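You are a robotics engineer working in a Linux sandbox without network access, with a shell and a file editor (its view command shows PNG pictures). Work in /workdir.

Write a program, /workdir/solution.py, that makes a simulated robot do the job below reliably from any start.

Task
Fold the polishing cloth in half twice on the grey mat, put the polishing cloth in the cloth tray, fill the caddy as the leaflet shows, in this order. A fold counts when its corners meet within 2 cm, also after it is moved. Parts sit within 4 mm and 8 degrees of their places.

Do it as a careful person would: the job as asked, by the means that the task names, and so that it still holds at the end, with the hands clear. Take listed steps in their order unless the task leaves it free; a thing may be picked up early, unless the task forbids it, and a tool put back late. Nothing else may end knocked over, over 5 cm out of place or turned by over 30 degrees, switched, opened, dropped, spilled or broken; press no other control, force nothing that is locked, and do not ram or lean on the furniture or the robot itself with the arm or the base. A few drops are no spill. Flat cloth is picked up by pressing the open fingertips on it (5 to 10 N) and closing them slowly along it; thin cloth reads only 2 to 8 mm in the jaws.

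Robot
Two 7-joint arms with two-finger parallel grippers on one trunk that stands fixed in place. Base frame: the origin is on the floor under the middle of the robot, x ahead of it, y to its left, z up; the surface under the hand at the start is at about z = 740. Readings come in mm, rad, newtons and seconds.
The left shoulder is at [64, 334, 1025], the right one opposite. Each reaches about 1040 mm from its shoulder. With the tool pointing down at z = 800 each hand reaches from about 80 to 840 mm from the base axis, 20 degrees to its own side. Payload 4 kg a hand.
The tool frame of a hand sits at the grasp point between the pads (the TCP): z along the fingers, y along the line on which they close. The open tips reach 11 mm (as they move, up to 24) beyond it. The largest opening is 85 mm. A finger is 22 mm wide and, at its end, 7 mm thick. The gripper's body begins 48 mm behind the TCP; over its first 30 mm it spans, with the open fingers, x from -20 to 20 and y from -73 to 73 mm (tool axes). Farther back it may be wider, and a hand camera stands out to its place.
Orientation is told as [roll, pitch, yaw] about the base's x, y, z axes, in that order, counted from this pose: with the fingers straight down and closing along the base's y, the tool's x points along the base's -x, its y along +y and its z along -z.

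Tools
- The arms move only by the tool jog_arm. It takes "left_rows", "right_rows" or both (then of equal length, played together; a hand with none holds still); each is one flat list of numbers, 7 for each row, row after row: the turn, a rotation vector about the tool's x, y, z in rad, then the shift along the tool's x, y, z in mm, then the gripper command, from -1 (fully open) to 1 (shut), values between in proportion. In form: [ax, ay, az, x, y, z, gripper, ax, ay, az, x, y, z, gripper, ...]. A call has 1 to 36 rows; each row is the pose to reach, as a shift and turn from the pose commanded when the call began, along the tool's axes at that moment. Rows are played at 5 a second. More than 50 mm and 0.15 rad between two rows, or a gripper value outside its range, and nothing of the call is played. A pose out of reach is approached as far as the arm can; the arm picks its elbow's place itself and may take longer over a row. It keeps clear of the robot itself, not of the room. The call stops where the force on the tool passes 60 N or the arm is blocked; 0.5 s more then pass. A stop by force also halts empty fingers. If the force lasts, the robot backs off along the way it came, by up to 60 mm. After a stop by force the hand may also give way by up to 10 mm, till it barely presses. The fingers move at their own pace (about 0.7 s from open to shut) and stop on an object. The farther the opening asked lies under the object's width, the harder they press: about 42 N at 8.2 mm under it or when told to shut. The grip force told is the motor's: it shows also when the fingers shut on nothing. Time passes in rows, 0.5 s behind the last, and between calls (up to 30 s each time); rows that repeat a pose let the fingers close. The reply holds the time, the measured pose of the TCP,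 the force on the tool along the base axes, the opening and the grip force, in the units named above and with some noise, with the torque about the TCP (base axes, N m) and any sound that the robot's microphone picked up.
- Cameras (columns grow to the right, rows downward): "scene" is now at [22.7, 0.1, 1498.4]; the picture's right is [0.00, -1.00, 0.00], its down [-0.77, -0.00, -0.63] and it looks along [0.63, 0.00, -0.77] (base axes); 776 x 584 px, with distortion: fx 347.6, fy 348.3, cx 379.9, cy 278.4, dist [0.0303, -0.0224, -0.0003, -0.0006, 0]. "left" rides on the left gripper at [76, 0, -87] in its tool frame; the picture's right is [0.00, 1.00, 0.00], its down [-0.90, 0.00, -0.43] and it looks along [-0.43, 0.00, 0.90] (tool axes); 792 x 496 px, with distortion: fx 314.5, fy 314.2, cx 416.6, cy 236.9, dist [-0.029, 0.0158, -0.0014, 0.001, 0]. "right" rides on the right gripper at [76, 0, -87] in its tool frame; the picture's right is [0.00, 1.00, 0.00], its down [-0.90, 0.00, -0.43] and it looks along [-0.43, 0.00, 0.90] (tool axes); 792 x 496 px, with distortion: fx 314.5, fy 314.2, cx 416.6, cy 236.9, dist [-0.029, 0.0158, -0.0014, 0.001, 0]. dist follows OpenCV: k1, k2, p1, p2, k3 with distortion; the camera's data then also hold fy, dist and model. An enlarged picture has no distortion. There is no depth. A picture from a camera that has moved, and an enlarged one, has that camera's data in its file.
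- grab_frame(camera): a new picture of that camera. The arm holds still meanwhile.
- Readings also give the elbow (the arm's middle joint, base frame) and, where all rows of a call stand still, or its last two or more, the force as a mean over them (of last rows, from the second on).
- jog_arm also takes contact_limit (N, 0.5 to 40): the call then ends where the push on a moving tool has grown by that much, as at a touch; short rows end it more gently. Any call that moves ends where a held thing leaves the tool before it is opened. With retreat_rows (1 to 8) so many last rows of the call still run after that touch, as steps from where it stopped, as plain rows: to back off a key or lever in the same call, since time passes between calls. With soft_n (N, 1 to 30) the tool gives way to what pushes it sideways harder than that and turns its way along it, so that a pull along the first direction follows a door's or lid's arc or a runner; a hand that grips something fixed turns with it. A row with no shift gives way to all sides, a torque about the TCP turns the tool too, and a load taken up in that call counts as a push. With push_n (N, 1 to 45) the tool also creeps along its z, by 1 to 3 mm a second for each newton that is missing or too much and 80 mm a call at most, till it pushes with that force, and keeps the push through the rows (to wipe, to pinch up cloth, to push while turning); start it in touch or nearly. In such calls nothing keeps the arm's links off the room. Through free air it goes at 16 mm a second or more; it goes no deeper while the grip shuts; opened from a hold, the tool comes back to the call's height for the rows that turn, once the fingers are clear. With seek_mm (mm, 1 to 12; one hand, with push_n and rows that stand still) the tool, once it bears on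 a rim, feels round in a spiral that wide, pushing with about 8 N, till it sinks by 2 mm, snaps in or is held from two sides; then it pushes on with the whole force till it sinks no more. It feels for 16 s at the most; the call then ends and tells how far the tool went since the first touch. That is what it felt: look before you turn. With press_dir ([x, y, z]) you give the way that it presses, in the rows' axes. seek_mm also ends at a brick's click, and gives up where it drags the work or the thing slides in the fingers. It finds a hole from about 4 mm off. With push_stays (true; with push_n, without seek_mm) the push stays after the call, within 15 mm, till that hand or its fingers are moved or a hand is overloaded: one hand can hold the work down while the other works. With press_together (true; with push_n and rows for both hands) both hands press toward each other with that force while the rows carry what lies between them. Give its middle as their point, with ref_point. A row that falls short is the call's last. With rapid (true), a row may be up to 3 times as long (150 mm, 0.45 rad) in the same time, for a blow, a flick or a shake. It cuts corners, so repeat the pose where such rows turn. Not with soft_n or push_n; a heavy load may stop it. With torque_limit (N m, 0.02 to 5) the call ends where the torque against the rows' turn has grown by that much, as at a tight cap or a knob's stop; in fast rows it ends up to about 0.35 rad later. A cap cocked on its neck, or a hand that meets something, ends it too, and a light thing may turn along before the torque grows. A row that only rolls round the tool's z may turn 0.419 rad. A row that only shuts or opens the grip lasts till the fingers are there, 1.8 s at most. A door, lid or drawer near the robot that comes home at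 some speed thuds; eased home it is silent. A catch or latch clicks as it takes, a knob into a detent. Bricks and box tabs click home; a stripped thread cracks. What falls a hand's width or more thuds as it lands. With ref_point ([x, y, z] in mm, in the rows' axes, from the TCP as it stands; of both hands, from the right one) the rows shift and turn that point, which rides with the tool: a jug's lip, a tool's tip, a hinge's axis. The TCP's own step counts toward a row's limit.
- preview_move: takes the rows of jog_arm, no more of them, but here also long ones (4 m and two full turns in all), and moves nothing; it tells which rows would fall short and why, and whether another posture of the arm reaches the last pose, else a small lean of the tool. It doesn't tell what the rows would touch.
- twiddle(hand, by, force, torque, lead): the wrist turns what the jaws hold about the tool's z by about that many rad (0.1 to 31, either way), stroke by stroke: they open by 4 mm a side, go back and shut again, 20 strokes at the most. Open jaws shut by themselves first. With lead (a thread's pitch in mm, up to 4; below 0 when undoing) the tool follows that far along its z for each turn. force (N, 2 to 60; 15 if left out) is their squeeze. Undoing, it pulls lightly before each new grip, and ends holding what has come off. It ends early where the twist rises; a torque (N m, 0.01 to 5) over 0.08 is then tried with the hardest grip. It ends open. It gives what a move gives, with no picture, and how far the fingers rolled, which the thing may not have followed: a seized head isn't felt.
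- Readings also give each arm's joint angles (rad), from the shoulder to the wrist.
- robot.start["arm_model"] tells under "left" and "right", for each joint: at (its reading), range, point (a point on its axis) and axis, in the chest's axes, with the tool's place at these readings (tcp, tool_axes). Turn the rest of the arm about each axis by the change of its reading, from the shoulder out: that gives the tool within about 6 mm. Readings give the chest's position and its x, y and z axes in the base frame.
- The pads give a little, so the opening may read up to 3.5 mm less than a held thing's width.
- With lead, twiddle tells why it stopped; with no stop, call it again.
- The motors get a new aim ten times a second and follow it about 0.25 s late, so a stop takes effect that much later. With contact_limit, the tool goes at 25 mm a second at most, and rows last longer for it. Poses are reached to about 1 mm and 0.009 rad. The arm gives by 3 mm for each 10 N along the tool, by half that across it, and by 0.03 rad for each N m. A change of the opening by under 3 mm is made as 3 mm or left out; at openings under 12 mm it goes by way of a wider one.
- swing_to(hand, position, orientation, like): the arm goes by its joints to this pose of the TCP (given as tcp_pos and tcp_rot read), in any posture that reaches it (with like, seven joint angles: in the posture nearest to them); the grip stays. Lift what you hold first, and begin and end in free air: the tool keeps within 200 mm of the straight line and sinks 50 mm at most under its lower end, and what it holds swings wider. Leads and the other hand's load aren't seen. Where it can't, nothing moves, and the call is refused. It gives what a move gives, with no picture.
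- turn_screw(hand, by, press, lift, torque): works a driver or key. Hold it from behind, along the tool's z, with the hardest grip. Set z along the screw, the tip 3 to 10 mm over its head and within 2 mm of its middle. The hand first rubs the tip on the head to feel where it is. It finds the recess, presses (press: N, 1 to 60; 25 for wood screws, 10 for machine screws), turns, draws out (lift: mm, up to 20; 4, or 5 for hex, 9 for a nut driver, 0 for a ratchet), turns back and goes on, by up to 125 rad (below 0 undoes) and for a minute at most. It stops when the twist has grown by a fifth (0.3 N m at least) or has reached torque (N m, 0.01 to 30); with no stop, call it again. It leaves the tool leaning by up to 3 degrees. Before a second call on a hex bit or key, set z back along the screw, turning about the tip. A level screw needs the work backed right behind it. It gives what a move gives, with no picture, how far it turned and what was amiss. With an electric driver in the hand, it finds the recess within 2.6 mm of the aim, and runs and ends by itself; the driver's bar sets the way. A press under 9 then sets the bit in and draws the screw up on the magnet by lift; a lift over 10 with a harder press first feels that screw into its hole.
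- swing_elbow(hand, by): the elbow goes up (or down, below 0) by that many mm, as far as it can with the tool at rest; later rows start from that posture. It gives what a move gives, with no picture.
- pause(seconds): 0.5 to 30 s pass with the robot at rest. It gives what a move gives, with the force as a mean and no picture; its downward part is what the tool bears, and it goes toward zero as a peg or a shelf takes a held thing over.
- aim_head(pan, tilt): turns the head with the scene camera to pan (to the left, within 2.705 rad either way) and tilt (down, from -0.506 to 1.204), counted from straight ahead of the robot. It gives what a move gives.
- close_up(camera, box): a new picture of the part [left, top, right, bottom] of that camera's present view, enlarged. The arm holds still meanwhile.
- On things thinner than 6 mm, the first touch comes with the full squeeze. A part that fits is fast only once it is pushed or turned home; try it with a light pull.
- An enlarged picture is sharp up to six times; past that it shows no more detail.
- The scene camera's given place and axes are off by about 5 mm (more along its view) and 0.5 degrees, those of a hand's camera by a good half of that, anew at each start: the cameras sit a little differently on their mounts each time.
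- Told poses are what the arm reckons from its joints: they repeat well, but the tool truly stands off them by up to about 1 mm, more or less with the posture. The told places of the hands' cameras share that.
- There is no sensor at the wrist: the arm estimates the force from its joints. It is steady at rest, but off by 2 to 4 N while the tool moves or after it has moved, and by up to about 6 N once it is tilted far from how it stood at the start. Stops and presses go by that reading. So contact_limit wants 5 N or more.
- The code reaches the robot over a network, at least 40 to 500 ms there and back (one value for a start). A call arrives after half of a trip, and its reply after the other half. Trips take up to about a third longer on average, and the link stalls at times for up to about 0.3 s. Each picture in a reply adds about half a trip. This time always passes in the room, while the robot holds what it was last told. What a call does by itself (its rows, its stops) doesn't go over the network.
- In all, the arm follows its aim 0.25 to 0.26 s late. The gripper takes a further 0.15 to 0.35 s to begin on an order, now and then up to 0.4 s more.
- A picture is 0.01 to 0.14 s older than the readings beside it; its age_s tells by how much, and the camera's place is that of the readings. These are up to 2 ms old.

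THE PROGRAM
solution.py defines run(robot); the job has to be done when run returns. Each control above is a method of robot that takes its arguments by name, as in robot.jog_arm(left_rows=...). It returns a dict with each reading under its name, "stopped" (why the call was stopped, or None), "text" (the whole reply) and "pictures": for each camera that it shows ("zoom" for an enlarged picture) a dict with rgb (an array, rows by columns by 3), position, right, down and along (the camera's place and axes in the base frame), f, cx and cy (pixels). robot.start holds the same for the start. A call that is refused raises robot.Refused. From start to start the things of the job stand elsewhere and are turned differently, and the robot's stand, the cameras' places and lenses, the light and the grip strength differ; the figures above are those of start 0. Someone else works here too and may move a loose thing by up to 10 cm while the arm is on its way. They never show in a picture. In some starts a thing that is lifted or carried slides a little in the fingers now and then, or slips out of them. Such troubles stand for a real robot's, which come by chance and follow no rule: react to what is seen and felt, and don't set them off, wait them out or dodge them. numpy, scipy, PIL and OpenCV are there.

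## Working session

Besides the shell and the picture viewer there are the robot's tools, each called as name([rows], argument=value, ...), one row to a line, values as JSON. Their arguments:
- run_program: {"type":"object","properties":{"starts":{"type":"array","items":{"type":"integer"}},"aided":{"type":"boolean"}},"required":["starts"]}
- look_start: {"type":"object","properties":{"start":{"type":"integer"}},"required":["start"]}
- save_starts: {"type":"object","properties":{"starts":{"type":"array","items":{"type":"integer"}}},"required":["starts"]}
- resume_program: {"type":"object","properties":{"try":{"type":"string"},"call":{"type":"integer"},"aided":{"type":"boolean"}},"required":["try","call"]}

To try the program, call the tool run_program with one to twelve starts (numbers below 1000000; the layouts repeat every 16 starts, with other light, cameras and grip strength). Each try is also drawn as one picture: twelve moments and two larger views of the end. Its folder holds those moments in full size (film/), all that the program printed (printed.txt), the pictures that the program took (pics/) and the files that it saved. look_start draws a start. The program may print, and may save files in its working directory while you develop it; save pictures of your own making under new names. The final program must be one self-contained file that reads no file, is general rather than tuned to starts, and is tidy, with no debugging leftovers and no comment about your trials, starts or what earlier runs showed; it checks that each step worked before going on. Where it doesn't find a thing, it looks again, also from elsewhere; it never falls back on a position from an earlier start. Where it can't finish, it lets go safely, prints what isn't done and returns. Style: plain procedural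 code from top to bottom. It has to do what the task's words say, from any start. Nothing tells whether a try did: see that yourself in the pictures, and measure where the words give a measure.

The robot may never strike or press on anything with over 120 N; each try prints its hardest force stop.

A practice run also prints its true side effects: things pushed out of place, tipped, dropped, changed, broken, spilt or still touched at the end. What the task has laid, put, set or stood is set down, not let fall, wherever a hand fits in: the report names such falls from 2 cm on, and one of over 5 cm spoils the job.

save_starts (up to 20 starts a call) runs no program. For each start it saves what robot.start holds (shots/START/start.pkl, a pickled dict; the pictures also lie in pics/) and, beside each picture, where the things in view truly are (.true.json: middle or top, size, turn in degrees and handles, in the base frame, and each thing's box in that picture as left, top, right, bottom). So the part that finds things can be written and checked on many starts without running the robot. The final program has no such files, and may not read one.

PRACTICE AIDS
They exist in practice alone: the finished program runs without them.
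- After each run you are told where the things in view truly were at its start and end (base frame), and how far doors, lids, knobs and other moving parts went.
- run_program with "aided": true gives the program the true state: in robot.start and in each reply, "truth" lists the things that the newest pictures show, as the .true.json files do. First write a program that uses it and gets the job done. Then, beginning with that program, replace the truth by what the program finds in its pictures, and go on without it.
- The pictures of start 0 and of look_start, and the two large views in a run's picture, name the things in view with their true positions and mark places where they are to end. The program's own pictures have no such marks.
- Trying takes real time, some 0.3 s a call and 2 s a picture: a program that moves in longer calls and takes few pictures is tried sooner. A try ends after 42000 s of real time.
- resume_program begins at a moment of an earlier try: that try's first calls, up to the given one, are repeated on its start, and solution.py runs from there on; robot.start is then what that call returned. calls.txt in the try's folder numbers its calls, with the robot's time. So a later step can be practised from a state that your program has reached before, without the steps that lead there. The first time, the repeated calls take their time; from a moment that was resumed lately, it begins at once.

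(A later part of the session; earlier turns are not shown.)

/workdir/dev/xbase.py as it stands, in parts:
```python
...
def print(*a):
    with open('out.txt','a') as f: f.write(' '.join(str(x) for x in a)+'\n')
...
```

View /workdir/view/a.png

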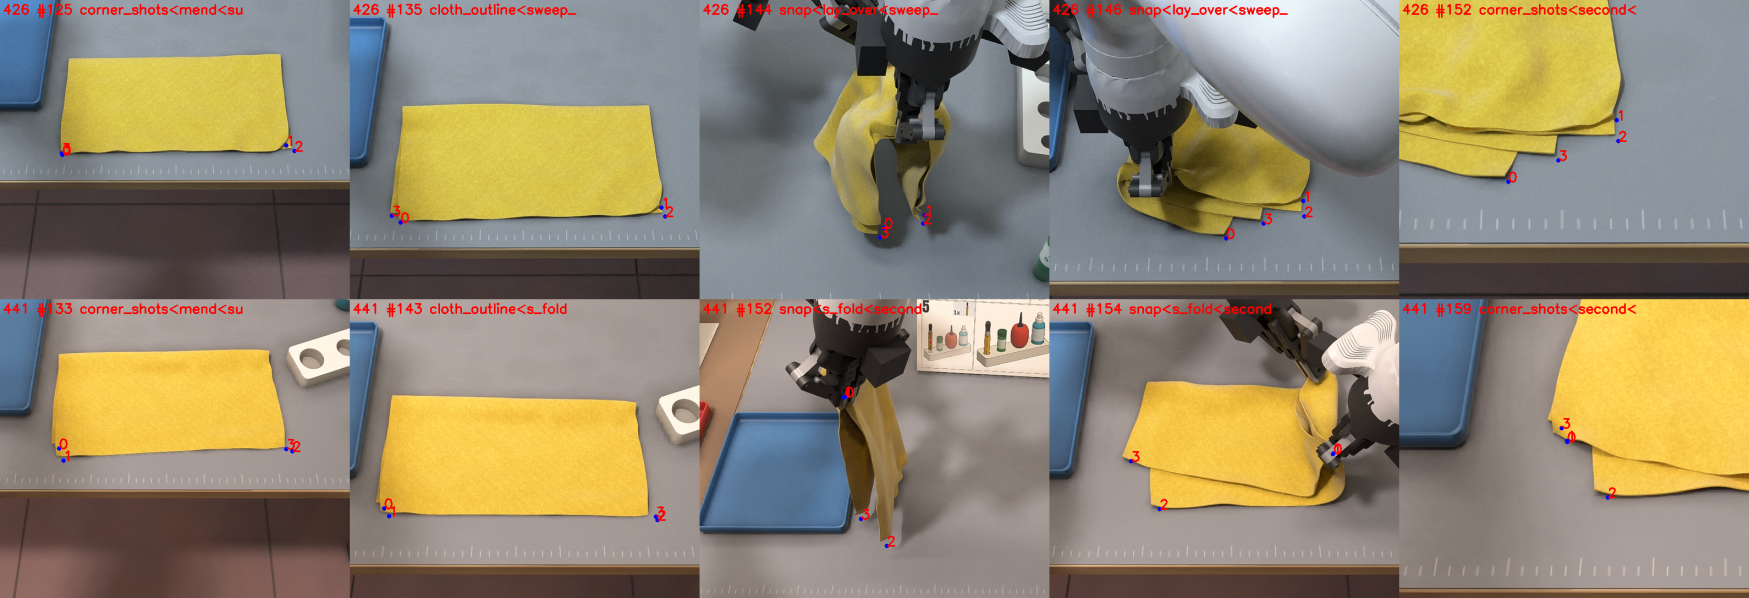

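```bash
cd /workdir; for s in 413 486 426; do echo == $s; grep -B6 '^W 1 0.00' runs/016_start$s/out.txt | grep -E '^(F |W |edge|truth|#.*pinch)' | sed -E 's/ e\[[^]]*\] j[0-9.]*//g; s/jog_a pinch[^ ]*//' | cut -c1-170 | head -7; done; grep -E '^(tray|origin|calib)' runs/016_start413/out.txt | cut -c1-150; python3 - <<'E'
import cv2
im=cv2.imread('/workdir/runs/016_start413/film.png'); print(im.shape)
h=im.shape[0]; cv2.imwrite('/workdir/view/a.png',cv2.resize(im,None,fx=.6,fy=.6,interpolation=cv2.INTER_AREA))
E
```

```text
== 413
truth [[282,-135,7],[253,147,12],[1,172,1],[-12,-117,19]]
edge [-4,173,0] [7,-144,0] [5,9,1]
#88 [203 2415]  |l [410.4,58.3,786.9] F[-1,0,4] w44.0 |r [420.6,-244.7,786.9] F[-1,2,2] w44.4 
#89 [205 2427]  |l [410.7,57.5,763.3] F[-2,0,8] w44.4 |r [420.9,-244.2,762.7] F[0,0,7] w44.8 
F 8.50 6.70
#90 [208 2450]  |l [425.5,43.6,765.7] F[-4,3,9] w0.0 |r [434.7,-229.8,765.2] F[-2,-2,7] w2.4 
W 1 0.00 2.40
== 486
truth [[106,128,1],[267,127,19],[227,-129,7],[8,-144,1]]
edge [100,127,0] [4,-146,0] [2,2,13]
#86 [186 1527]  |l [476.2,115.1,786.2] F[0,0,1] w43.9 |r [388.8,-150.7,787.0] F[2,0,4] w44.6 
#87 [188 1536]  |l [476.4,114.1,763.0] F[-2,-1,9] w44.3 |r [388.9,-150.6,763.0] F[-1,0,5] w44.6 
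F 8.90 4.80
#88 [190 1559]  |l [486.0,96.4,765.4] F[-2,2,10] w0.0 |r [407.1,-142.1,765.6] F[-4,-2,10] w2.5 
W 1 0.00 2.50
== 426
truth [[243,130,6],[210,-102,22],[130,-68,28],[297,133,18]]
edge [211,164,0] [136,-94,0] [22,12,23]
#88 [201 2532]  |l [630.4,138.9,787.5] F[0,1,0] w44.8 |r [552.8,-93.5,786.5] F[1,2,2] w44.1 
#89 [203 2554]  |l [630.7,137.1,765.4] F[-2,0,8] w45.5 |r [552.4,-94.1,763.0] F[-2,1,5] w44.4 
F 8.20 5.00
#90 [205 2587]  |l [640.7,120.1,768.4] F[-2,0,10] w0.0 |r [570.7,-83.7,765.7] F[-4,1,8] w12.2 
W 1 0.00 12.20
tray [573,203,-0] 0.96
tray [568,199,0] 0.97
tray [573,203,0] 0.96
calib [[568,199,740],[619,-432,768]] [0.87,0.44,-0.7] [1,-2,8] 349.44 -589.79
tray [569,200,0] 0.96
tray [569,199,0] 0.96
origin [404,-107,740] 349.44
(1000, 1280, 3)
```

```bash
cd /workdir; ls; wc -l src/*.py dev/*.py; cat dev/build.sh; cat src/a_core.py
```

```text
__pycache__
dev
pics
runs
shots
solution.py
src
start0
view
   236 src/a_core.py
   112 src/c_camera.py
   180 src/d_things.py
   118 src/e_paths.py
   306 src/f_parts.py
   366 src/g_cloth.py
   104 src/x_run.py
    50 src/z_dev.py
    13 dev/cam.py
     6 dev/crop.py
    19 dev/cz.py
     9 dev/cz2.py
    25 dev/dl.py
    33 dev/dmg.py
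    20 dev/e1.py
    27 dev/e2.py
    62 dev/e3.py
    27 dev/e4.py
    99 dev/e5.py
   107 dev/e6.py
    16 dev/e7.py
    48 dev/e8.py
     8 dev/ed.py
    70 dev/fake.py
    24 dev/g1.py
     6 dev/g2.py
    30 dev/h1.py
    92 dev/h2.py
    16 dev/kin.py
    31 dev/logs.py
    23 dev/maps.py
    16 dev/montage.py
   179 dev/p1.py
    62 dev/p2.py
    21 dev/q1.py
    14 dev/q2.py
    15 dev/q3.py
    18 dev/q4.py
    19 dev/q5.py
    20 dev/q6.py
    28 dev/q7.py
    16 dev/rows.py
    16 dev/showlog.py
    13 dev/truth.py
    15 dev/v1.py
   189 dev/xbase.py
    52 dev/xh.py
  2976 total
#!/bin/bash
# dev/build.sh [experiment files]  -> solution.py with the spy;   dev/build.sh final -> clean solution.py
cd /workdir
if [ "$1" = final ]; then cat src/[a-y]_*.py | grep -v '#dbg$' > solution.py; else cat src/[a-y]_*.py "$@" src/z_dev.py > solution.py; fi
python3 -m py_compile solution.py && date
"""Fold the polishing cloth twice, lay it in the tray, then fill the cleaning caddy.

Lengths are in mm, angles in rad, places in the robot's base frame.
"""
import cv2
import numpy as np
from scipy.fft import irfft2, rfft2
from scipy.optimize import least_squares, minimize
from scipy.spatial.distance import cdist
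from scipy.spatial.transform import Rotation

HANDS = ("left", "right")
SIDE = {"left": 1, "right": -1}
OTHER = {"left": "right", "right": "left"}
X, Y, Z = np.eye(3)
TOOL_DOWN = np.diag([-1.0, 1.0, -1.0])
TABLE = 740.0
OPEN = 85.0

SHOULDER = {"left": np.array([60.0, 332.0, 1025.0]), "right": np.array([60.0, -332.0, 1025.0])}
UPPER_ARM, FOREARM, WRIST_TO_TCP = 421.0, 314.5, 309.5
JOINT_SIGN = {"left": np.array([-1, 1, 1, 1, 1, 1, 1]), "right": np.array([1, 1, -1, 1, -1, 1, -1])}
JOINT_LIMIT = np.array([3.054, 2.199, 3.054, 2.53, 3.054, 2.042, 3.054])

MAT = (690, 910)
TRAY = (230, 22)
LEAFLET = 420
CLOTH = 315
CADDY = (204, 58, 28)
COLOURS = {"teal": (187, 19, 0.17), "red": (9, 16, 0.55), "green": (135, 32, 0.2), "yellow": (48, 14, 0.38), "blue": (209, 13, 0.33)}
# In the leaflet's order. Shapes are rings (height, radius) from the foot up; a hole is (place along the caddy, diameter).
PARTS = {
    "cleaner bottle": {
        "colour": "teal", "width": 34, "squeeze": 28, "middle": 44, "grip": 72, "slope": 0, "label": True,
        "hole": (76, 35.6),
        "shape": [("colour", [(0, 17), (28, 17)]), ("unsure", [(28, 17), (68, 17)]), ("colour", [(68, 17), (76, 17), (82, 11)]),
                  ("white", [(82, 9.5), (97, 9.5), (112, 6.5)])]},
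    "dust blower": {
        "colour": "red", "width": 50, "squeeze": 40, "middle": 57, "grip": 59, "slope": 0.2, "label": False,
        "hole": (18, 29.6),
        "shape": [("black", [(0, 14), (26, 14)]),
                  ("colour", [(26, 14), (33, 20), (44, 24), (57, 25), (70, 24.5), (81, 21), (89, 13)]),
                  ("black", [(89, 9), (98, 4)]), ("black", [(98, 4), (128, 2)])]},
    "swab tube": {
        "colour": "green", "width": 24, "squeeze": 19, "middle": 42, "grip": 72, "slope": 0, "label": True,
        "hole": (-38, 24.6),
        "shape": [("colour", [(0, 11.5), (30, 11.5)]), ("white", [(30, 11.5), (61, 11.5)]), ("colour", [(61, 11.5), (68, 11.5)]),
                  ("colour", [(68, 12.5), (83, 12.5)])]},
    "lens brush": {
        "colour": "yellow", "width": 17, "squeeze": 9, "middle": 42, "grip": 64, "slope": 0, "label": False,
        "hole": (-84, 19),
        "shape": [("colour", [(0, 8.6), (84, 8.6)]), ("unsure", [(84, 6), (98, 6)]), ("black", [(98, 6), (115, 7.5), (125, 5)])]},
}
HOLE_DEPTH = 23

state = {}


class Failed(Exception):
    """A step did not work out."""


def need(condition, trouble):
    if not condition:
        raise Failed(trouble)


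# ---------------------------------------------------------------- geometry

def vec(*values):
    return np.array(values, float)


def norm(v):
    return float(np.linalg.norm(v))


def unit(v):
    return np.asarray(v, float) / (norm(v) + 1e-12)


def level(p, z=0.0):
    return vec(p[0], p[1], z)


def heading(angle):
    return vec(np.cos(angle), np.sin(angle), 0)


def bearing(v):
    return float(np.arctan2(v[1], v[0]))


def wrap(angle):
    return (angle + np.pi) % (2 * np.pi) - np.pi


def spin(axis, angle):
    return Rotation.from_rotvec(unit(axis) * angle).as_matrix()


def turn_between(first, second):
    return Rotation.from_matrix(second @ first.T).as_rotvec()


def upright(camera_side):
    """The tool straight down, with its camera on the given side."""
    x = unit(level(camera_side))
    return np.column_stack([x, np.cross(-Z, x), -Z])


def pointed(R, toward, angle):
    """The tool tipped so that its fingers point more toward a level direction."""
    return spin(np.cross(-Z, level(toward)), angle) @ R


def tip_length(gap):
    """How far the fingertips reach beyond the TCP at this opening."""
    return 24 - 57.15 + np.sqrt(57.15 ** 2 - (gap / 2 - 6.2) ** 2)


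def tips_at(p, R, gap=0.0):
    """The waypoint that has the middle of the fingertips at p."""
    return p - tip_length(gap) * R[:, 2], R, gap


# ---------------------------------------------------------------- arms

def pose(hand):
    now = state["now"]
    R = Rotation.from_euler("xyz", now[hand + "_tcp_rot"]).as_matrix() @ TOOL_DOWN
    return np.array(now[hand + "_tcp_pos"], float), R


def tips(hand):
    p, R = pose(hand)
    return p + tip_length(state["gap"][hand]) * R[:, 2]


def width(hand):
    return state["now"][hand + "_gripper_width"]


def joints(hand):
    return np.array(state["now"][hand + "_joint angles"])


def move(ways, step=40.0, hold=0, **options):
    """Play each hand's waypoints (place, rotation, opening; None keeps it) in straight lines.

    Returns whether the hands got there.
    """
    ways = {hand: way if isinstance(way, list) else [way] for hand, way in ways.items()}
    last = {hand: (*state["aim"][hand], state["gap"][hand]) for hand in ways}
    rows = {hand: [] for hand in ways}
    for goals in zip(*ways.values()):
        count, legs = 1, {}
        for hand, goal in zip(ways, goals):
            goal = (*goal, None, None)
            p, R, gap = (old if new is None else new for old, new in zip(last[hand], goal))
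            turn = Rotation.from_matrix(last[hand][1].T @ R).as_rotvec()
            count = max(count, int(np.ceil(max(norm(p - last[hand][0]) / step, norm(turn) / 0.145))))
            legs[hand] = (*last[hand][:2], p - last[hand][0], turn, gap)
            last[hand] = (p, R, gap)
        for hand, (p, R, shift, turn, gap) in legs.items():
            rows[hand] += [(p + shift * k, R @ Rotation.from_rotvec(turn * k).as_matrix(), gap)
                           for k in np.arange(1, count + 1) / count]
    rows = {hand: played + played[-1:] * hold for hand, played in rows.items()}
    while rows[hand]:
        count = safe_rows(rows.get("right", []))
        if count == 0:
            state["now"] = state["robot"].swing_elbow(hand="right", by=150)
            count = max(safe_rows(rows["right"]), 3)
        lists = {}
        for hand in ways:
            p0, R0 = state["aim"][hand]
            lists[hand + "_rows"] = [
                float(number) for p, R, gap in rows[hand][:count]
                for number in (*Rotation.from_matrix(R0.T @ R).as_rotvec(), *R0.T @ (p - p0), 1 - 2 * gap / OPEN)]
        state["now"] = now = state["robot"].jog_arm(**lists, **options)
        arrived = not now["stopped"] and "out of reach" not in now["text"]
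        for hand in ways:
            p, R, state["gap"][hand] = rows[hand][:count][-1]
            state["aim"][hand] = (p, R) if arrived and "push_n" not in options else pose(hand)
            del rows[hand][:count]
        if not arrived:
            return False
    return True


def arm_at(hand, angles):
    """The tool's place and rotation, the joints' places and their axes at these joint angles."""
    model, R, shift, points, axes = state["arms"][hand], np.eye(3), state["now"]["chest position"], [], []
    for at, point, axis, angle in zip(model["at"], model["point"], model["axis"], angles):
        points.append(R @ point + shift)
        axes.append(R @ axis)
        turn = spin(axes[-1], angle - at)
        R, shift = turn @ R, turn @ (shift - points[-1]) + points[-1]
    return R @ model["tcp"] + shift, R @ np.transpose(model["tool_axes"]), np.array(points), np.array(axes)


def safe_rows(rows):
    """How many of these rows the right arm can play, by the least joint motion, before its elbow nears the wall."""
    angles = joints("right")
    for count, (p, R, _) in enumerate(rows[:36]):
        for _ in range(3):
            at, turned, points, axes = arm_at("right", angles)
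            slopes = np.hstack([np.cross(axes, at - points) / 1000, axes]).T
            angles = angles + np.linalg.lstsq(slopes, np.append((p - at) / 1000, turn_between(turned, R)), rcond=0.01)[0]
        if points[3, 1] < min(state.get("wall", -490) + 92, posture("right", p, R)[1][1] - 20):
            return count
    return 36


def swing(hand, p, R):
    """Go by the joints to a pose in free air, ending with the elbow up."""
    rot = Rotation.from_matrix(R @ TOOL_DOWN).as_euler("xyz")
    state["now"] = now = state["robot"].swing_to(hand=hand, position=[float(v) for v in p], orientation=list(map(float, rot)),
                                                 like=[float(v) for v in posture(hand, p, R)[0]])
    state["aim"][hand] = pose(hand)
    need(not now["stopped"], f"the {hand} arm was stopped on its way")


def posture(hand, p, R):
    """Joint angles, elbow place and room to the arm's limits (rad) at a pose, with the elbow up."""
    wrist, shoulder = p - WRIST_TO_TCP * R[:, 2], SHOULDER[hand]
    span, line = norm(wrist - shoulder), unit(wrist - shoulder)
    hinge = unit(np.cross(Z, line))
    along = min((UPPER_ARM ** 2 - FOREARM ** 2 + span ** 2) / (2 * span), UPPER_ARM)
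    upper = along * line + np.sqrt(UPPER_ARM ** 2 - along ** 2) * np.cross(line, hinge)
    fore = unit(wrist - shoulder - upper)
    M = np.array([np.cross(hinge, fore), hinge, fore]) @ R @ np.diag([-1.0, -1.0, 1.0])
    angles = vec(bearing(line), np.arctan2(upper @ unit(level(line)), upper[2]), 0, np.arccos(np.clip(fore @ unit(upper), -1, 1)),
                 np.arctan2(M[1, 2], M[0, 2]), np.arccos(np.clip(M[2, 2], -1, 1)), np.arctan2(M[2, 1], -M[2, 0]))
    room = min(*(JOINT_LIMIT - np.abs(angles)), angles[3] - 0.1, angles[5] - 0.2)
    return angles * JOINT_SIGN[hand], shoulder + upper, room
```

```bash
cd /workdir; cat src/g_cloth.py
```

```text
# ---------------------------------------------------------------- room for the cloth

def spot(ahead, left, up=0.0):
    """A place counted from where the middle of the cloth's near edge is to lie."""
    return state["origin"] + vec(ahead, left, up)


def intrusion(spheres, depth, half_width):
    """How far these balls reach into a patch of the folding area."""
    ahead, left, _ = (spheres[:, :3] - state["origin"]).T
    return np.max(np.minimum(depth - ahead, left + half_width) + spheres[:, 3])


def in_the_way(name, foot, axis):
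    return intrusion(part_spheres(name, foot, axis), 370, 255 if axis[2] > 0.9 else 180) > 0


def find_tray_again():
    tray = find_tray(look("scene", state["tray"], 330))
    need(tray is not None, "the tray is not to be seen")
    state["tray"], state["tray turn"] = tray


def make_room():
    """Choose the folding area, to the right of the tray, and move out of it whatever is in the way."""
    for _ in range(7):
        survey()
        find_tray_again()
        edge = state["tray"][1] - TRAY[0] / 2 * (1 + abs(np.sin(state["tray turn"])))
        state["origin"] = vec(max(state["front"] + 55, 370), min(edge - 190, state["wall"] + 530), TABLE)
        name = next((name for name, place in state["parts"].items() if in_the_way(name, *place)), None)
        middle, angle = state["caddy"]
        if name:
            standing = state["parts"][name][1][2] > 0.9 or name != "lens brush"
            goals = [place for p in free_spots(name, lambda p: p[1] < spot(0, -200)[1])
                     for place in ([(p, Z)] if standing else [lying(name, *p[:2], turn) for turn in (np.pi, -np.pi / 2)])]
            others = obstacles(name)
            shift_part(name, [goal for goal in goals if not in_the_way(name, *goal) and distance(part_spheres(name, *goal), others) > 15
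                              and on_mat(goal[0], 15) and on_mat(goal[0] + 125 * goal[1], 15)][:12])
        elif intrusion(caddy_spheres(middle, angle), 150, 160) > 0:
            shifts = sorted((vec(x, -y, 0) for x in range(0, 160, 10) for y in range(0, 160, 10)), key=norm)
            if not shift_caddy([shift for shift in shifts if intrusion(caddy_spheres(middle + shift, angle), 162, 172) < 0]):
                return
        else:
            return


def return_caddy():
    """Carry the caddy back if it had to make way for the cloth."""
    for _ in range(3):
        if norm(state["caddy shift"]) > 20:
            survey()
            shift_caddy([-share * state["caddy shift"] for share in (1, 0.8, 0.6)])


# ---------------------------------------------------------------- seeing the cloth

def cloth_outline(centre, radius):
    """The outline of the cloth as the head sees it against the mat, with a point for each mm or so."""
    view = look("scene", centre, radius)
    cells = grid(state["front"] + np.arange(-2, 520), state["wall"] + np.arange(40, MAT[1] + 40), TABLE + 2)
    yellow = np.pad(evidence(view, "yellow")[1:-1, 1:-1], 1, constant_values=-1)
    if "lens brush" in state["parts"]:
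        foot, axis = state["parts"]["lens brush"]
        handle = project(view, foot + rings([(-4, 12), (90, 12)]) @ axes_along(axis).T)
        cv2.fillConvexPoly(yellow, cv2.convexHull(handle.astype(np.int32)), -1)
    mask = cv2.morphologyEx((sample(view, yellow, cells) > 0).astype(np.uint8), cv2.MORPH_CLOSE, np.ones((3, 3)))
    contours = [c for c in cv2.findContours(mask, cv2.RETR_EXTERNAL, cv2.CHAIN_APPROX_NONE)[0] if cv2.contourArea(c) > 3000]
    need(contours, "the cloth is not to be seen")
    columns, rows = max(contours, key=cv2.contourArea)[:, 0].T
    note('truth', true_corners() - state['origin'] if TRUTH else 0) #dbg
    return level(cells[0, 0], TABLE) + np.column_stack([rows, columns, 0 * rows])


def tip_toward(outline, way):
    """The cloth's farthest point that way, and the way into the cloth from there."""
    points = np.roll(outline, -np.argmax(outline @ way), axis=0)
    inward = unit(unit(points[35:70].mean(axis=0) - points[0]) + unit(points[-70:-35].mean(axis=0) - points[0]) - 0.3 * unit(way))
    return points[0], inward


def corner_toward(outline, way):
    """Where the two edges at the farthest point that way would meet, and how much is missing of a square corner there."""
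    points = np.roll(outline, -np.argmax(outline @ way), axis=0)[:, :2].astype(np.float32)
    lines = [cv2.fitLine(side, cv2.DIST_HUBER, 0, 0.01, 0.01)[:, 0] for side in (points[18:85], points[-85:-18])]
    normals = np.array([(line[1], -line[0]) for line in lines])
    corner = np.linalg.lstsq(normals, [normal @ line[2:] for normal, line in zip(normals, lines)], rcond=None)[0]
    return level(corner, TABLE), np.min(np.linalg.norm(points - corner, axis=1)) + 25 * abs(normals[0] @ normals[1])


def near_edge(outline):
    """The cloth's near corners by hand, the ways along that edge (leftward) and off it, and the worst flaw in mm."""
    found = {hand: corner_toward(outline, SIDE[hand] * Y - X) for hand in HANDS}
    corners = {hand: found[hand][0] for hand in HANDS}
    along = unit(corners["left"] - corners["right"])
    flaws = [flaw for _, flaw in found.values()] + [abs(norm(corners["left"] - corners["right"]) - CLOTH) / 2]
    note('edge', *[c - state['origin'] for c in corners.values()], np.array(flaws)) #dbg
    return corners, along, np.cross(along, Z), max(flaws)


# ---------------------------------------------------------------- handling the cloth

def slant(hand, inward, forward=0.0):
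    """The tool closing along x, with its camera outward and its fingers pointing inward and forward."""
    return pointed(pointed(upright(SIDE[hand] * Y), -SIDE[hand] * Y, inward), X, forward)


def closing_along(hand, way):
    """The tool straight down and closing that way, with its camera much as it is, else away from the robot."""
    side, camera = np.cross(Z, way), state["aim"][hand][1][:, 0]
    return upright(side * np.sign(side @ (camera if camera[0] < -0.9 else X + 0.3 * SIDE[hand] * Y)))


def within_reach(hand, places):
    return np.linalg.norm((places - SHOULDER[hand])[..., :2], axis=-1) < 700


def step_aside(*hands):
    """Take the hands up and out to their own sides; a camera that faces the robot comes round by the inside."""
    ways = {}
    for hand in hands:
        p, R = state["aim"][hand]
        aside = spot(20, SIDE[hand] * 300, 190)
        ways[hand] = [(level(p, max(p[2], 830)),), (aside, upright(-SIDE[hand] * Y if R[0, 0] < -0.7 else X), 30), (aside, upright(X))]
    need(move(ways, step=48), "a hand was stopped on its way")


def pinch(grips, layers=1, ridge=False):
    """Pin the cloth with one finger and sweep its edge against that finger with the other.

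    A grip is a point of the edge, the way into the cloth and how far in to pin it. Returns whether all hold.
    """
    tilt, press = 0.02 * (layers > 1) * layers, 2 + 0.8 * (layers > 1)
    above, down, shut = {}, {}, {}
    for hand, (edge, inward, bite) in grips.items():
        R, gap = closing_along(hand, inward), 46 if ridge else bite + 10 + 2 * layers
        stretch = level(edge + bite * inward - SHOULDER[hand])
        R = pointed(pointed(R, inward, tilt), R[:, 0], np.clip((norm(stretch) - 705) / 250, 0, 0.2) * np.sign(stretch @ R[:, 0]))

        def at(opening, height=0):
            reach = bite - (gap if ridge else opening) / 2
            return tips_at(level(edge + reach * inward, TABLE + height - press + (opening / 2 + 7) * tilt), R, opening)
        above[hand], down[hand] = [at(gap, 100), at(gap, 26)], at(gap)
        shut[hand] = [at(opening) for opening in np.linspace(gap, 0, 7)[1:]]
    need(move(above, step=48), "a hand was stopped on its way to the cloth")
    move(down, step=6, hold=1, contact_limit=22)
    need(all(tips(hand)[2] < TABLE + 12 for hand in grips), "a finger met something on its way to the cloth")
    note('F', *[state['now'][hand + '_wrist_force'][2] for hand in grips]) #dbg
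    move(shut, hold=2)
    note('W', layers, *[width(hand) for hand in grips]) #dbg
    state["pinching"] |= set(grips)
    return all(width(hand) > 0.9 * layers for hand in grips)


def release(*hands):
    """Open the fingers a little and draw them up without dragging the cloth."""
    move({hand: (state["aim"][hand][0] + 3 * Z, None, 24) for hand in hands}, hold=1)
    ways = {}
    for hand in hands:
        p, R = state["aim"][hand]
        ways[hand] = [(p + 25 * Z - 8 * level(R[:, 2]), None, 36), (p + 70 * Z - 20 * level(R[:, 2]),)]
    state["pinching"] -= set(hands)
    move(ways, step=20)


def carry(ways, **options):
    """Move the fingertips that pinch the cloth through these places and rotations."""
    arrived = move({hand: [tips_at(p, R) for p, R in way] for hand, way in ways.items()}, **options)
    need(all(width(hand) > 0.7 for hand in ways), "the cloth slipped")
    need(arrived or "contact_limit" in options, "a hand was stopped as it carried the cloth")


def carry_abreast(span, way, **options):
    """Carry the cloth with the hands side by side; the way is a list of (ahead, up, slant)."""
    carry({hand: [(spot(ahead, SIDE[hand] * span / 2, up), slant(hand, inward, inward / 5 + max(spot(ahead, 0)[0] - 680, 0) / 400))
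                  for ahead, up, inward in way] for hand in HANDS}, **options)


def lay_out():
    """Lay the hanging cloth down away from the robot, so that its lowest part is nearest, and look at it."""
    span = norm(tips("left") - tips("right"))
    carry_abreast(span, [(-20, 298, 0.6), (85, 205, 0.6), (225, 80, 0.3), (262, 52, 0.3)], step=30)
    return cloth_outline(spot(110, 0), 230)


def take_heap():
    """Pinch the cloth as it lies with the left hand, at a hollow of its outline, where no corner is likely to be."""
    for bite in (45, 55, 50, 65):
        step_aside(*HANDS)
        outline = cloth_outline(spot(150, 40), 400)
        middle = outline.mean(axis=0)
        reach = np.linalg.norm(middle - outline, axis=1)
        inward = (middle - outline) / reach[:, None]
        rim = np.min([np.abs(np.abs(outline + k * inward - state["tray"]).max(axis=1) - TRAY[0] / 2) for k in (-15, bite / 2, bite)], axis=0)
        awkward = (rim < 28) | ~within_reach("left", outline + bite * inward)
        best = np.argmin(reach + 300 * np.maximum(inward @ unit(Y - X) + 0.3, 0) + 300 * awkward)
        note('heap', outline[best] - state['origin'], inward[best], bite) #dbg
        if pinch({"left": (outline[best], inward[best], bite)}):
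            return
        release("left")
    raise Failed("the fingers can't get hold of the cloth")


def take_tip(hand, way, outline, deep=True):
    """Pinch up a ridge some way in from the cloth's farthest point that way, so that the corner there stays unbent."""
    for bite in (78, 90, 68, 100) if deep else (32, 40, 48, 56):
        tip, inward = tip_toward(outline, way)
        note('tip', hand, tip - state['origin'], inward, bite) #dbg
        if pinch({hand: (tip, inward, bite)}, ridge=deep):
            return
        release(hand)
        step_aside(hand)
        outline = cloth_outline(spot(110, 40), 330)
    raise Failed("the fingers can't get hold of the cloth")


def hang_taut():
    """Lift the cloth by both grips and draw them apart till it is taut. Returns their distance."""
    span = min(norm(tips("left") - tips("right")), 380)
    carry_abreast(span, [(110, 150, 0.3), (90, 340, 0.6), (-20, 365, 0.6)], hold=1)
    carry_abreast(min(span + 120, 410), [(-20, 365, 0.6)], step=2.2, contact_limit=5)
    note('taut', span, norm(tips("left") - tips("right")), state['now']['left_wrist_force'], state['now']['right_wrist_force']) #dbg
    span = norm(tips("left") - tips("right")) - 5
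    carry_abreast(span, [(-20, 365, 0.6)], hold=2)
    return span


def spread(deep=True):
    """Lay the cloth out flat, whatever state it is in.

    Whichever way a cloth hangs, its lowest point is a corner. So each hand in turn takes the lowest point,
    till they hold the two ends of an edge.
    """
    take_heap()
    carry({"left": [(tips("left") + vec(-30, 0, 120), pointed(upright(X), -Y, 0.35)), (spot(50, -140, 440), pointed(upright(X), -Y, 0.9))]}, hold=3)
    carry({"left": [(spot(80, 225, 110), pointed(upright(X), -Y, 0.45))]}, step=35)
    take_tip("right", -Y, cloth_outline(spot(80, 0), 230))
    hand = "left"
    for _ in range(6):
        span = hang_taut()
        outline = lay_out()
        corners, along, _, flaw = near_edge(outline)
        spread_out = span < 310 and along[1] > 0.9 and flaw < 30 and norm(corners["left"] - corners["right"]) > 265
        if spread_out:
            carry_abreast(span, [(235, 36, 0.3)])
            release(*HANDS)
            return
        tip, inward = tip_toward(outline, -X)
        ahead, left, _ = tip - state["origin"]
        if -SIDE[hand] * left > min(120, 150 - 1.2 * ahead) or not within_reach(hand, tip + 55 * inward):
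            hand = OTHER[hand]
        carry_abreast(span, [(240, 48, 0.6)])
        release(hand)
        take_tip(hand, -X, outline, deep or span > 300)
        hand = OTHER[hand]
    raise Failed("the cloth won't lie flat")


def fold_once(overshoot=4, wider=6, tilt=0.25):
    """Take the near corners, lay the cloth out again from them and bring them back onto the other two."""
    bite = 32
    inset = bite / np.sqrt(2)
    for _ in range(4):
        step_aside(*HANDS)
        outline = cloth_outline(spot(110, 0), 230)
        corners, along, back, flaw = near_edge(outline)
        need(flaw < 40, "the cloth doesn't lie flat")
        grips = {hand: (outline[np.argmin(np.linalg.norm(outline - corners[hand], axis=1))], unit(back - SIDE[hand] * along), bite)
                 for hand in HANDS}
        if not pinch(grips):
            release(*HANDS)
            continue
        span = min(norm(tips("left") - tips("right")), CLOTH - 2 * inset) + 6
        carry_abreast(span - 10, [(85, 90, 0.3), (105, 260, 0.6), (55, 335, 0.6)])
        carry_abreast(span, [(-20, 335, 0.6)], hold=5)
        corners, along, back, new_flaw = near_edge(lay_out())
        if max(flaw, new_flaw) < 14:
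            break
        carry_abreast(span, [(235, 36, 0.3)])
        release(*HANDS)
    else:
        raise Failed("the cloth's corners won't lie flat")
    middle, ways = (corners["left"] + corners["right"]) / 2, {}
    for hand in HANDS:
        inward = unit(back - SIDE[hand] * along)
        R0 = state["aim"][hand][1]
        turn = turn_between(R0, pointed(closing_along(hand, inward), 0.1 * back - SIDE[hand] * along, tilt))
        ways[hand] = [(middle + ahead * back + SIDE[hand] * (span / 2 + share * wider) * along + up * Z, Rotation.from_rotvec(turn * share).as_matrix() @ R0)
                      for ahead, up, share in ((240, 78, 0), (190, 105, 0.1), (140, 110, 0.3), (75, 80, 0.6), (inset + 10 - overshoot, 35, 0.9), (inset - 4 - overshoot, 10, 1))]
    carry(ways, step=30, hold=1)
    release(*HANDS)
    step_aside(*HANDS)
    return corners


def stroke(strokes, layers):
    """Press the shut fingertips on the top layer and slide it; a stroke is a place and a shift."""
    def way(hand, *stops):
        place, shift = strokes[hand]
        return [tips_at(level(place + share * shift, TABLE + up), closing_along(hand, Y)) for share, up in stops]

    low = layers - 1.2
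    need(move({hand: way(hand, (0, 80), (0, 22), (0, low)) for hand in strokes}, step=48, hold=1), "a hand was stopped on its way to the cloth")
    note('F', *[state['now'][hand + '_wrist_force'][2] for hand in strokes]) #dbg
    move({hand: way(hand, (1, low)) for hand in strokes}, step=5, hold=1)
    move({hand: way(hand, (1, 20), (1, 70)) for hand in strokes})


def fold_again(offset=5, push=24, inset=6):
    """Lift the strip at its middle, so that its halves hang side by side, and lay it down toward the tray."""
    outline = cloth_outline(spot(80, 0), 200)
    corners, along, back, _ = near_edge(outline)
    line = (corners["left"] + corners["right"]) / 2 - offset * along
    ahead = ((outline - line) @ back)[np.abs((outline - line) @ along) < 25]
    need(130 < np.ptp(ahead) < 185, "the first fold is not in half")
    near, far = line + ahead.min() * back, line + ahead.max() * back
    move({"right": [(spot(20, -230, 170), upright(Y)), (spot(20, -120, 150), upright(-X + 0.1 * Y))]})
    stroke({"right": (near + 24 * back, push * back)}, 2)
    look("right", near, 70) #dbg
    move({"right": (spot(10, -170, 130),)})
    need(pinch({"left": (far - (inset + 3) * back + 23 * along, -along, 46)}, ridge=True), "the fingers missed the cloth")
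    carry({"left": [(tips("left") + 6 * Z, pointed(closing_along("left", along), max(far[0] - 600, 0) / 250 * back - along, 0.48))]})
    need(pinch({"right": (near + inset * back + 23 * along, -along, 46)}, ridge=True), "the fingers missed the cloth")
    look("right", near, 70) #dbg
    lay_over((tips("left") - tips("right")) @ back, inset, bearing(back))


def lay_over(span, inset, angle):
    rotations = {hand: spin(Z, -angle) @ state["aim"][hand][1] for hand in HANDS}
    start = (tips("left") - state["origin"])[1]

    def way(*stops):
        return {hand: [(spot(inset + span * (hand == "left"), left, up), rotations[hand]) for left, up in stops] for hand in HANDS}

    carry(way((start, 60), (start - 20, 140), (-110, 175)), step=30, hold=4)
    snap('hang2', spot(80, -90, 100), 160) #dbg
    carry(way((-92, 136), (-62, 112), (60, 22), (95, 13)), step=25, hold=1)
    snap('laid2', spot(80, 40), 150) #dbg
    move({hand: (None, None, 16) for hand in HANDS}, hold=1)
    move({hand: (state["aim"][hand][0] + 26 * Y + 4 * Z,) for hand in HANDS}, step=10)
    release(*HANDS)
    step_aside(*HANDS)


def put_in_tray(lift=70, bite=45):
    """Take the folded cloth by its last crease and draw it into the tray."""
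    find_tray_again()
    outline = cloth_outline(spot(80, 40), 150)
    far, near = (corner_toward(outline, Y + side * X)[0] for side in (1, -1))
    inward = np.cross(unit(far - near), Z)
    crease = (far + near) / 2
    crease = outline[np.argmin(np.linalg.norm(outline - crease, axis=1))]
    need(pinch({"left": (crease, inward, bite)}, layers=3), "the fingers missed the folded cloth")
    ahead, left = heading(state["tray turn"]), heading(state["tray turn"] + np.pi / 2)
    R, end = pointed(closing_along("left", left), -left, 0.5), state["tray"] + (95 - bite) * left
    start = tips("left")
    if lift < 100:
        way = [(start + vec(20, 10, 40), R), (level(end - 170 * left, TABLE + lift), R), (level(end - 50 * left, TABLE + lift), R)]
    else:
        way = [(start + vec(0, -40, 120), R), (start + vec(0, -60, lift), R), (end - 140 * left + lift * Z, R), (end - 125 * left + 140 * Z, R)]
    carry({"left": way + [(end + 16 * Z, R)]}, step=25, hold=1)
    release("left")
    move({"left": (spot(-20, 480, 200), upright(X))})
    cloth_outline(state["tray"], 150)
```

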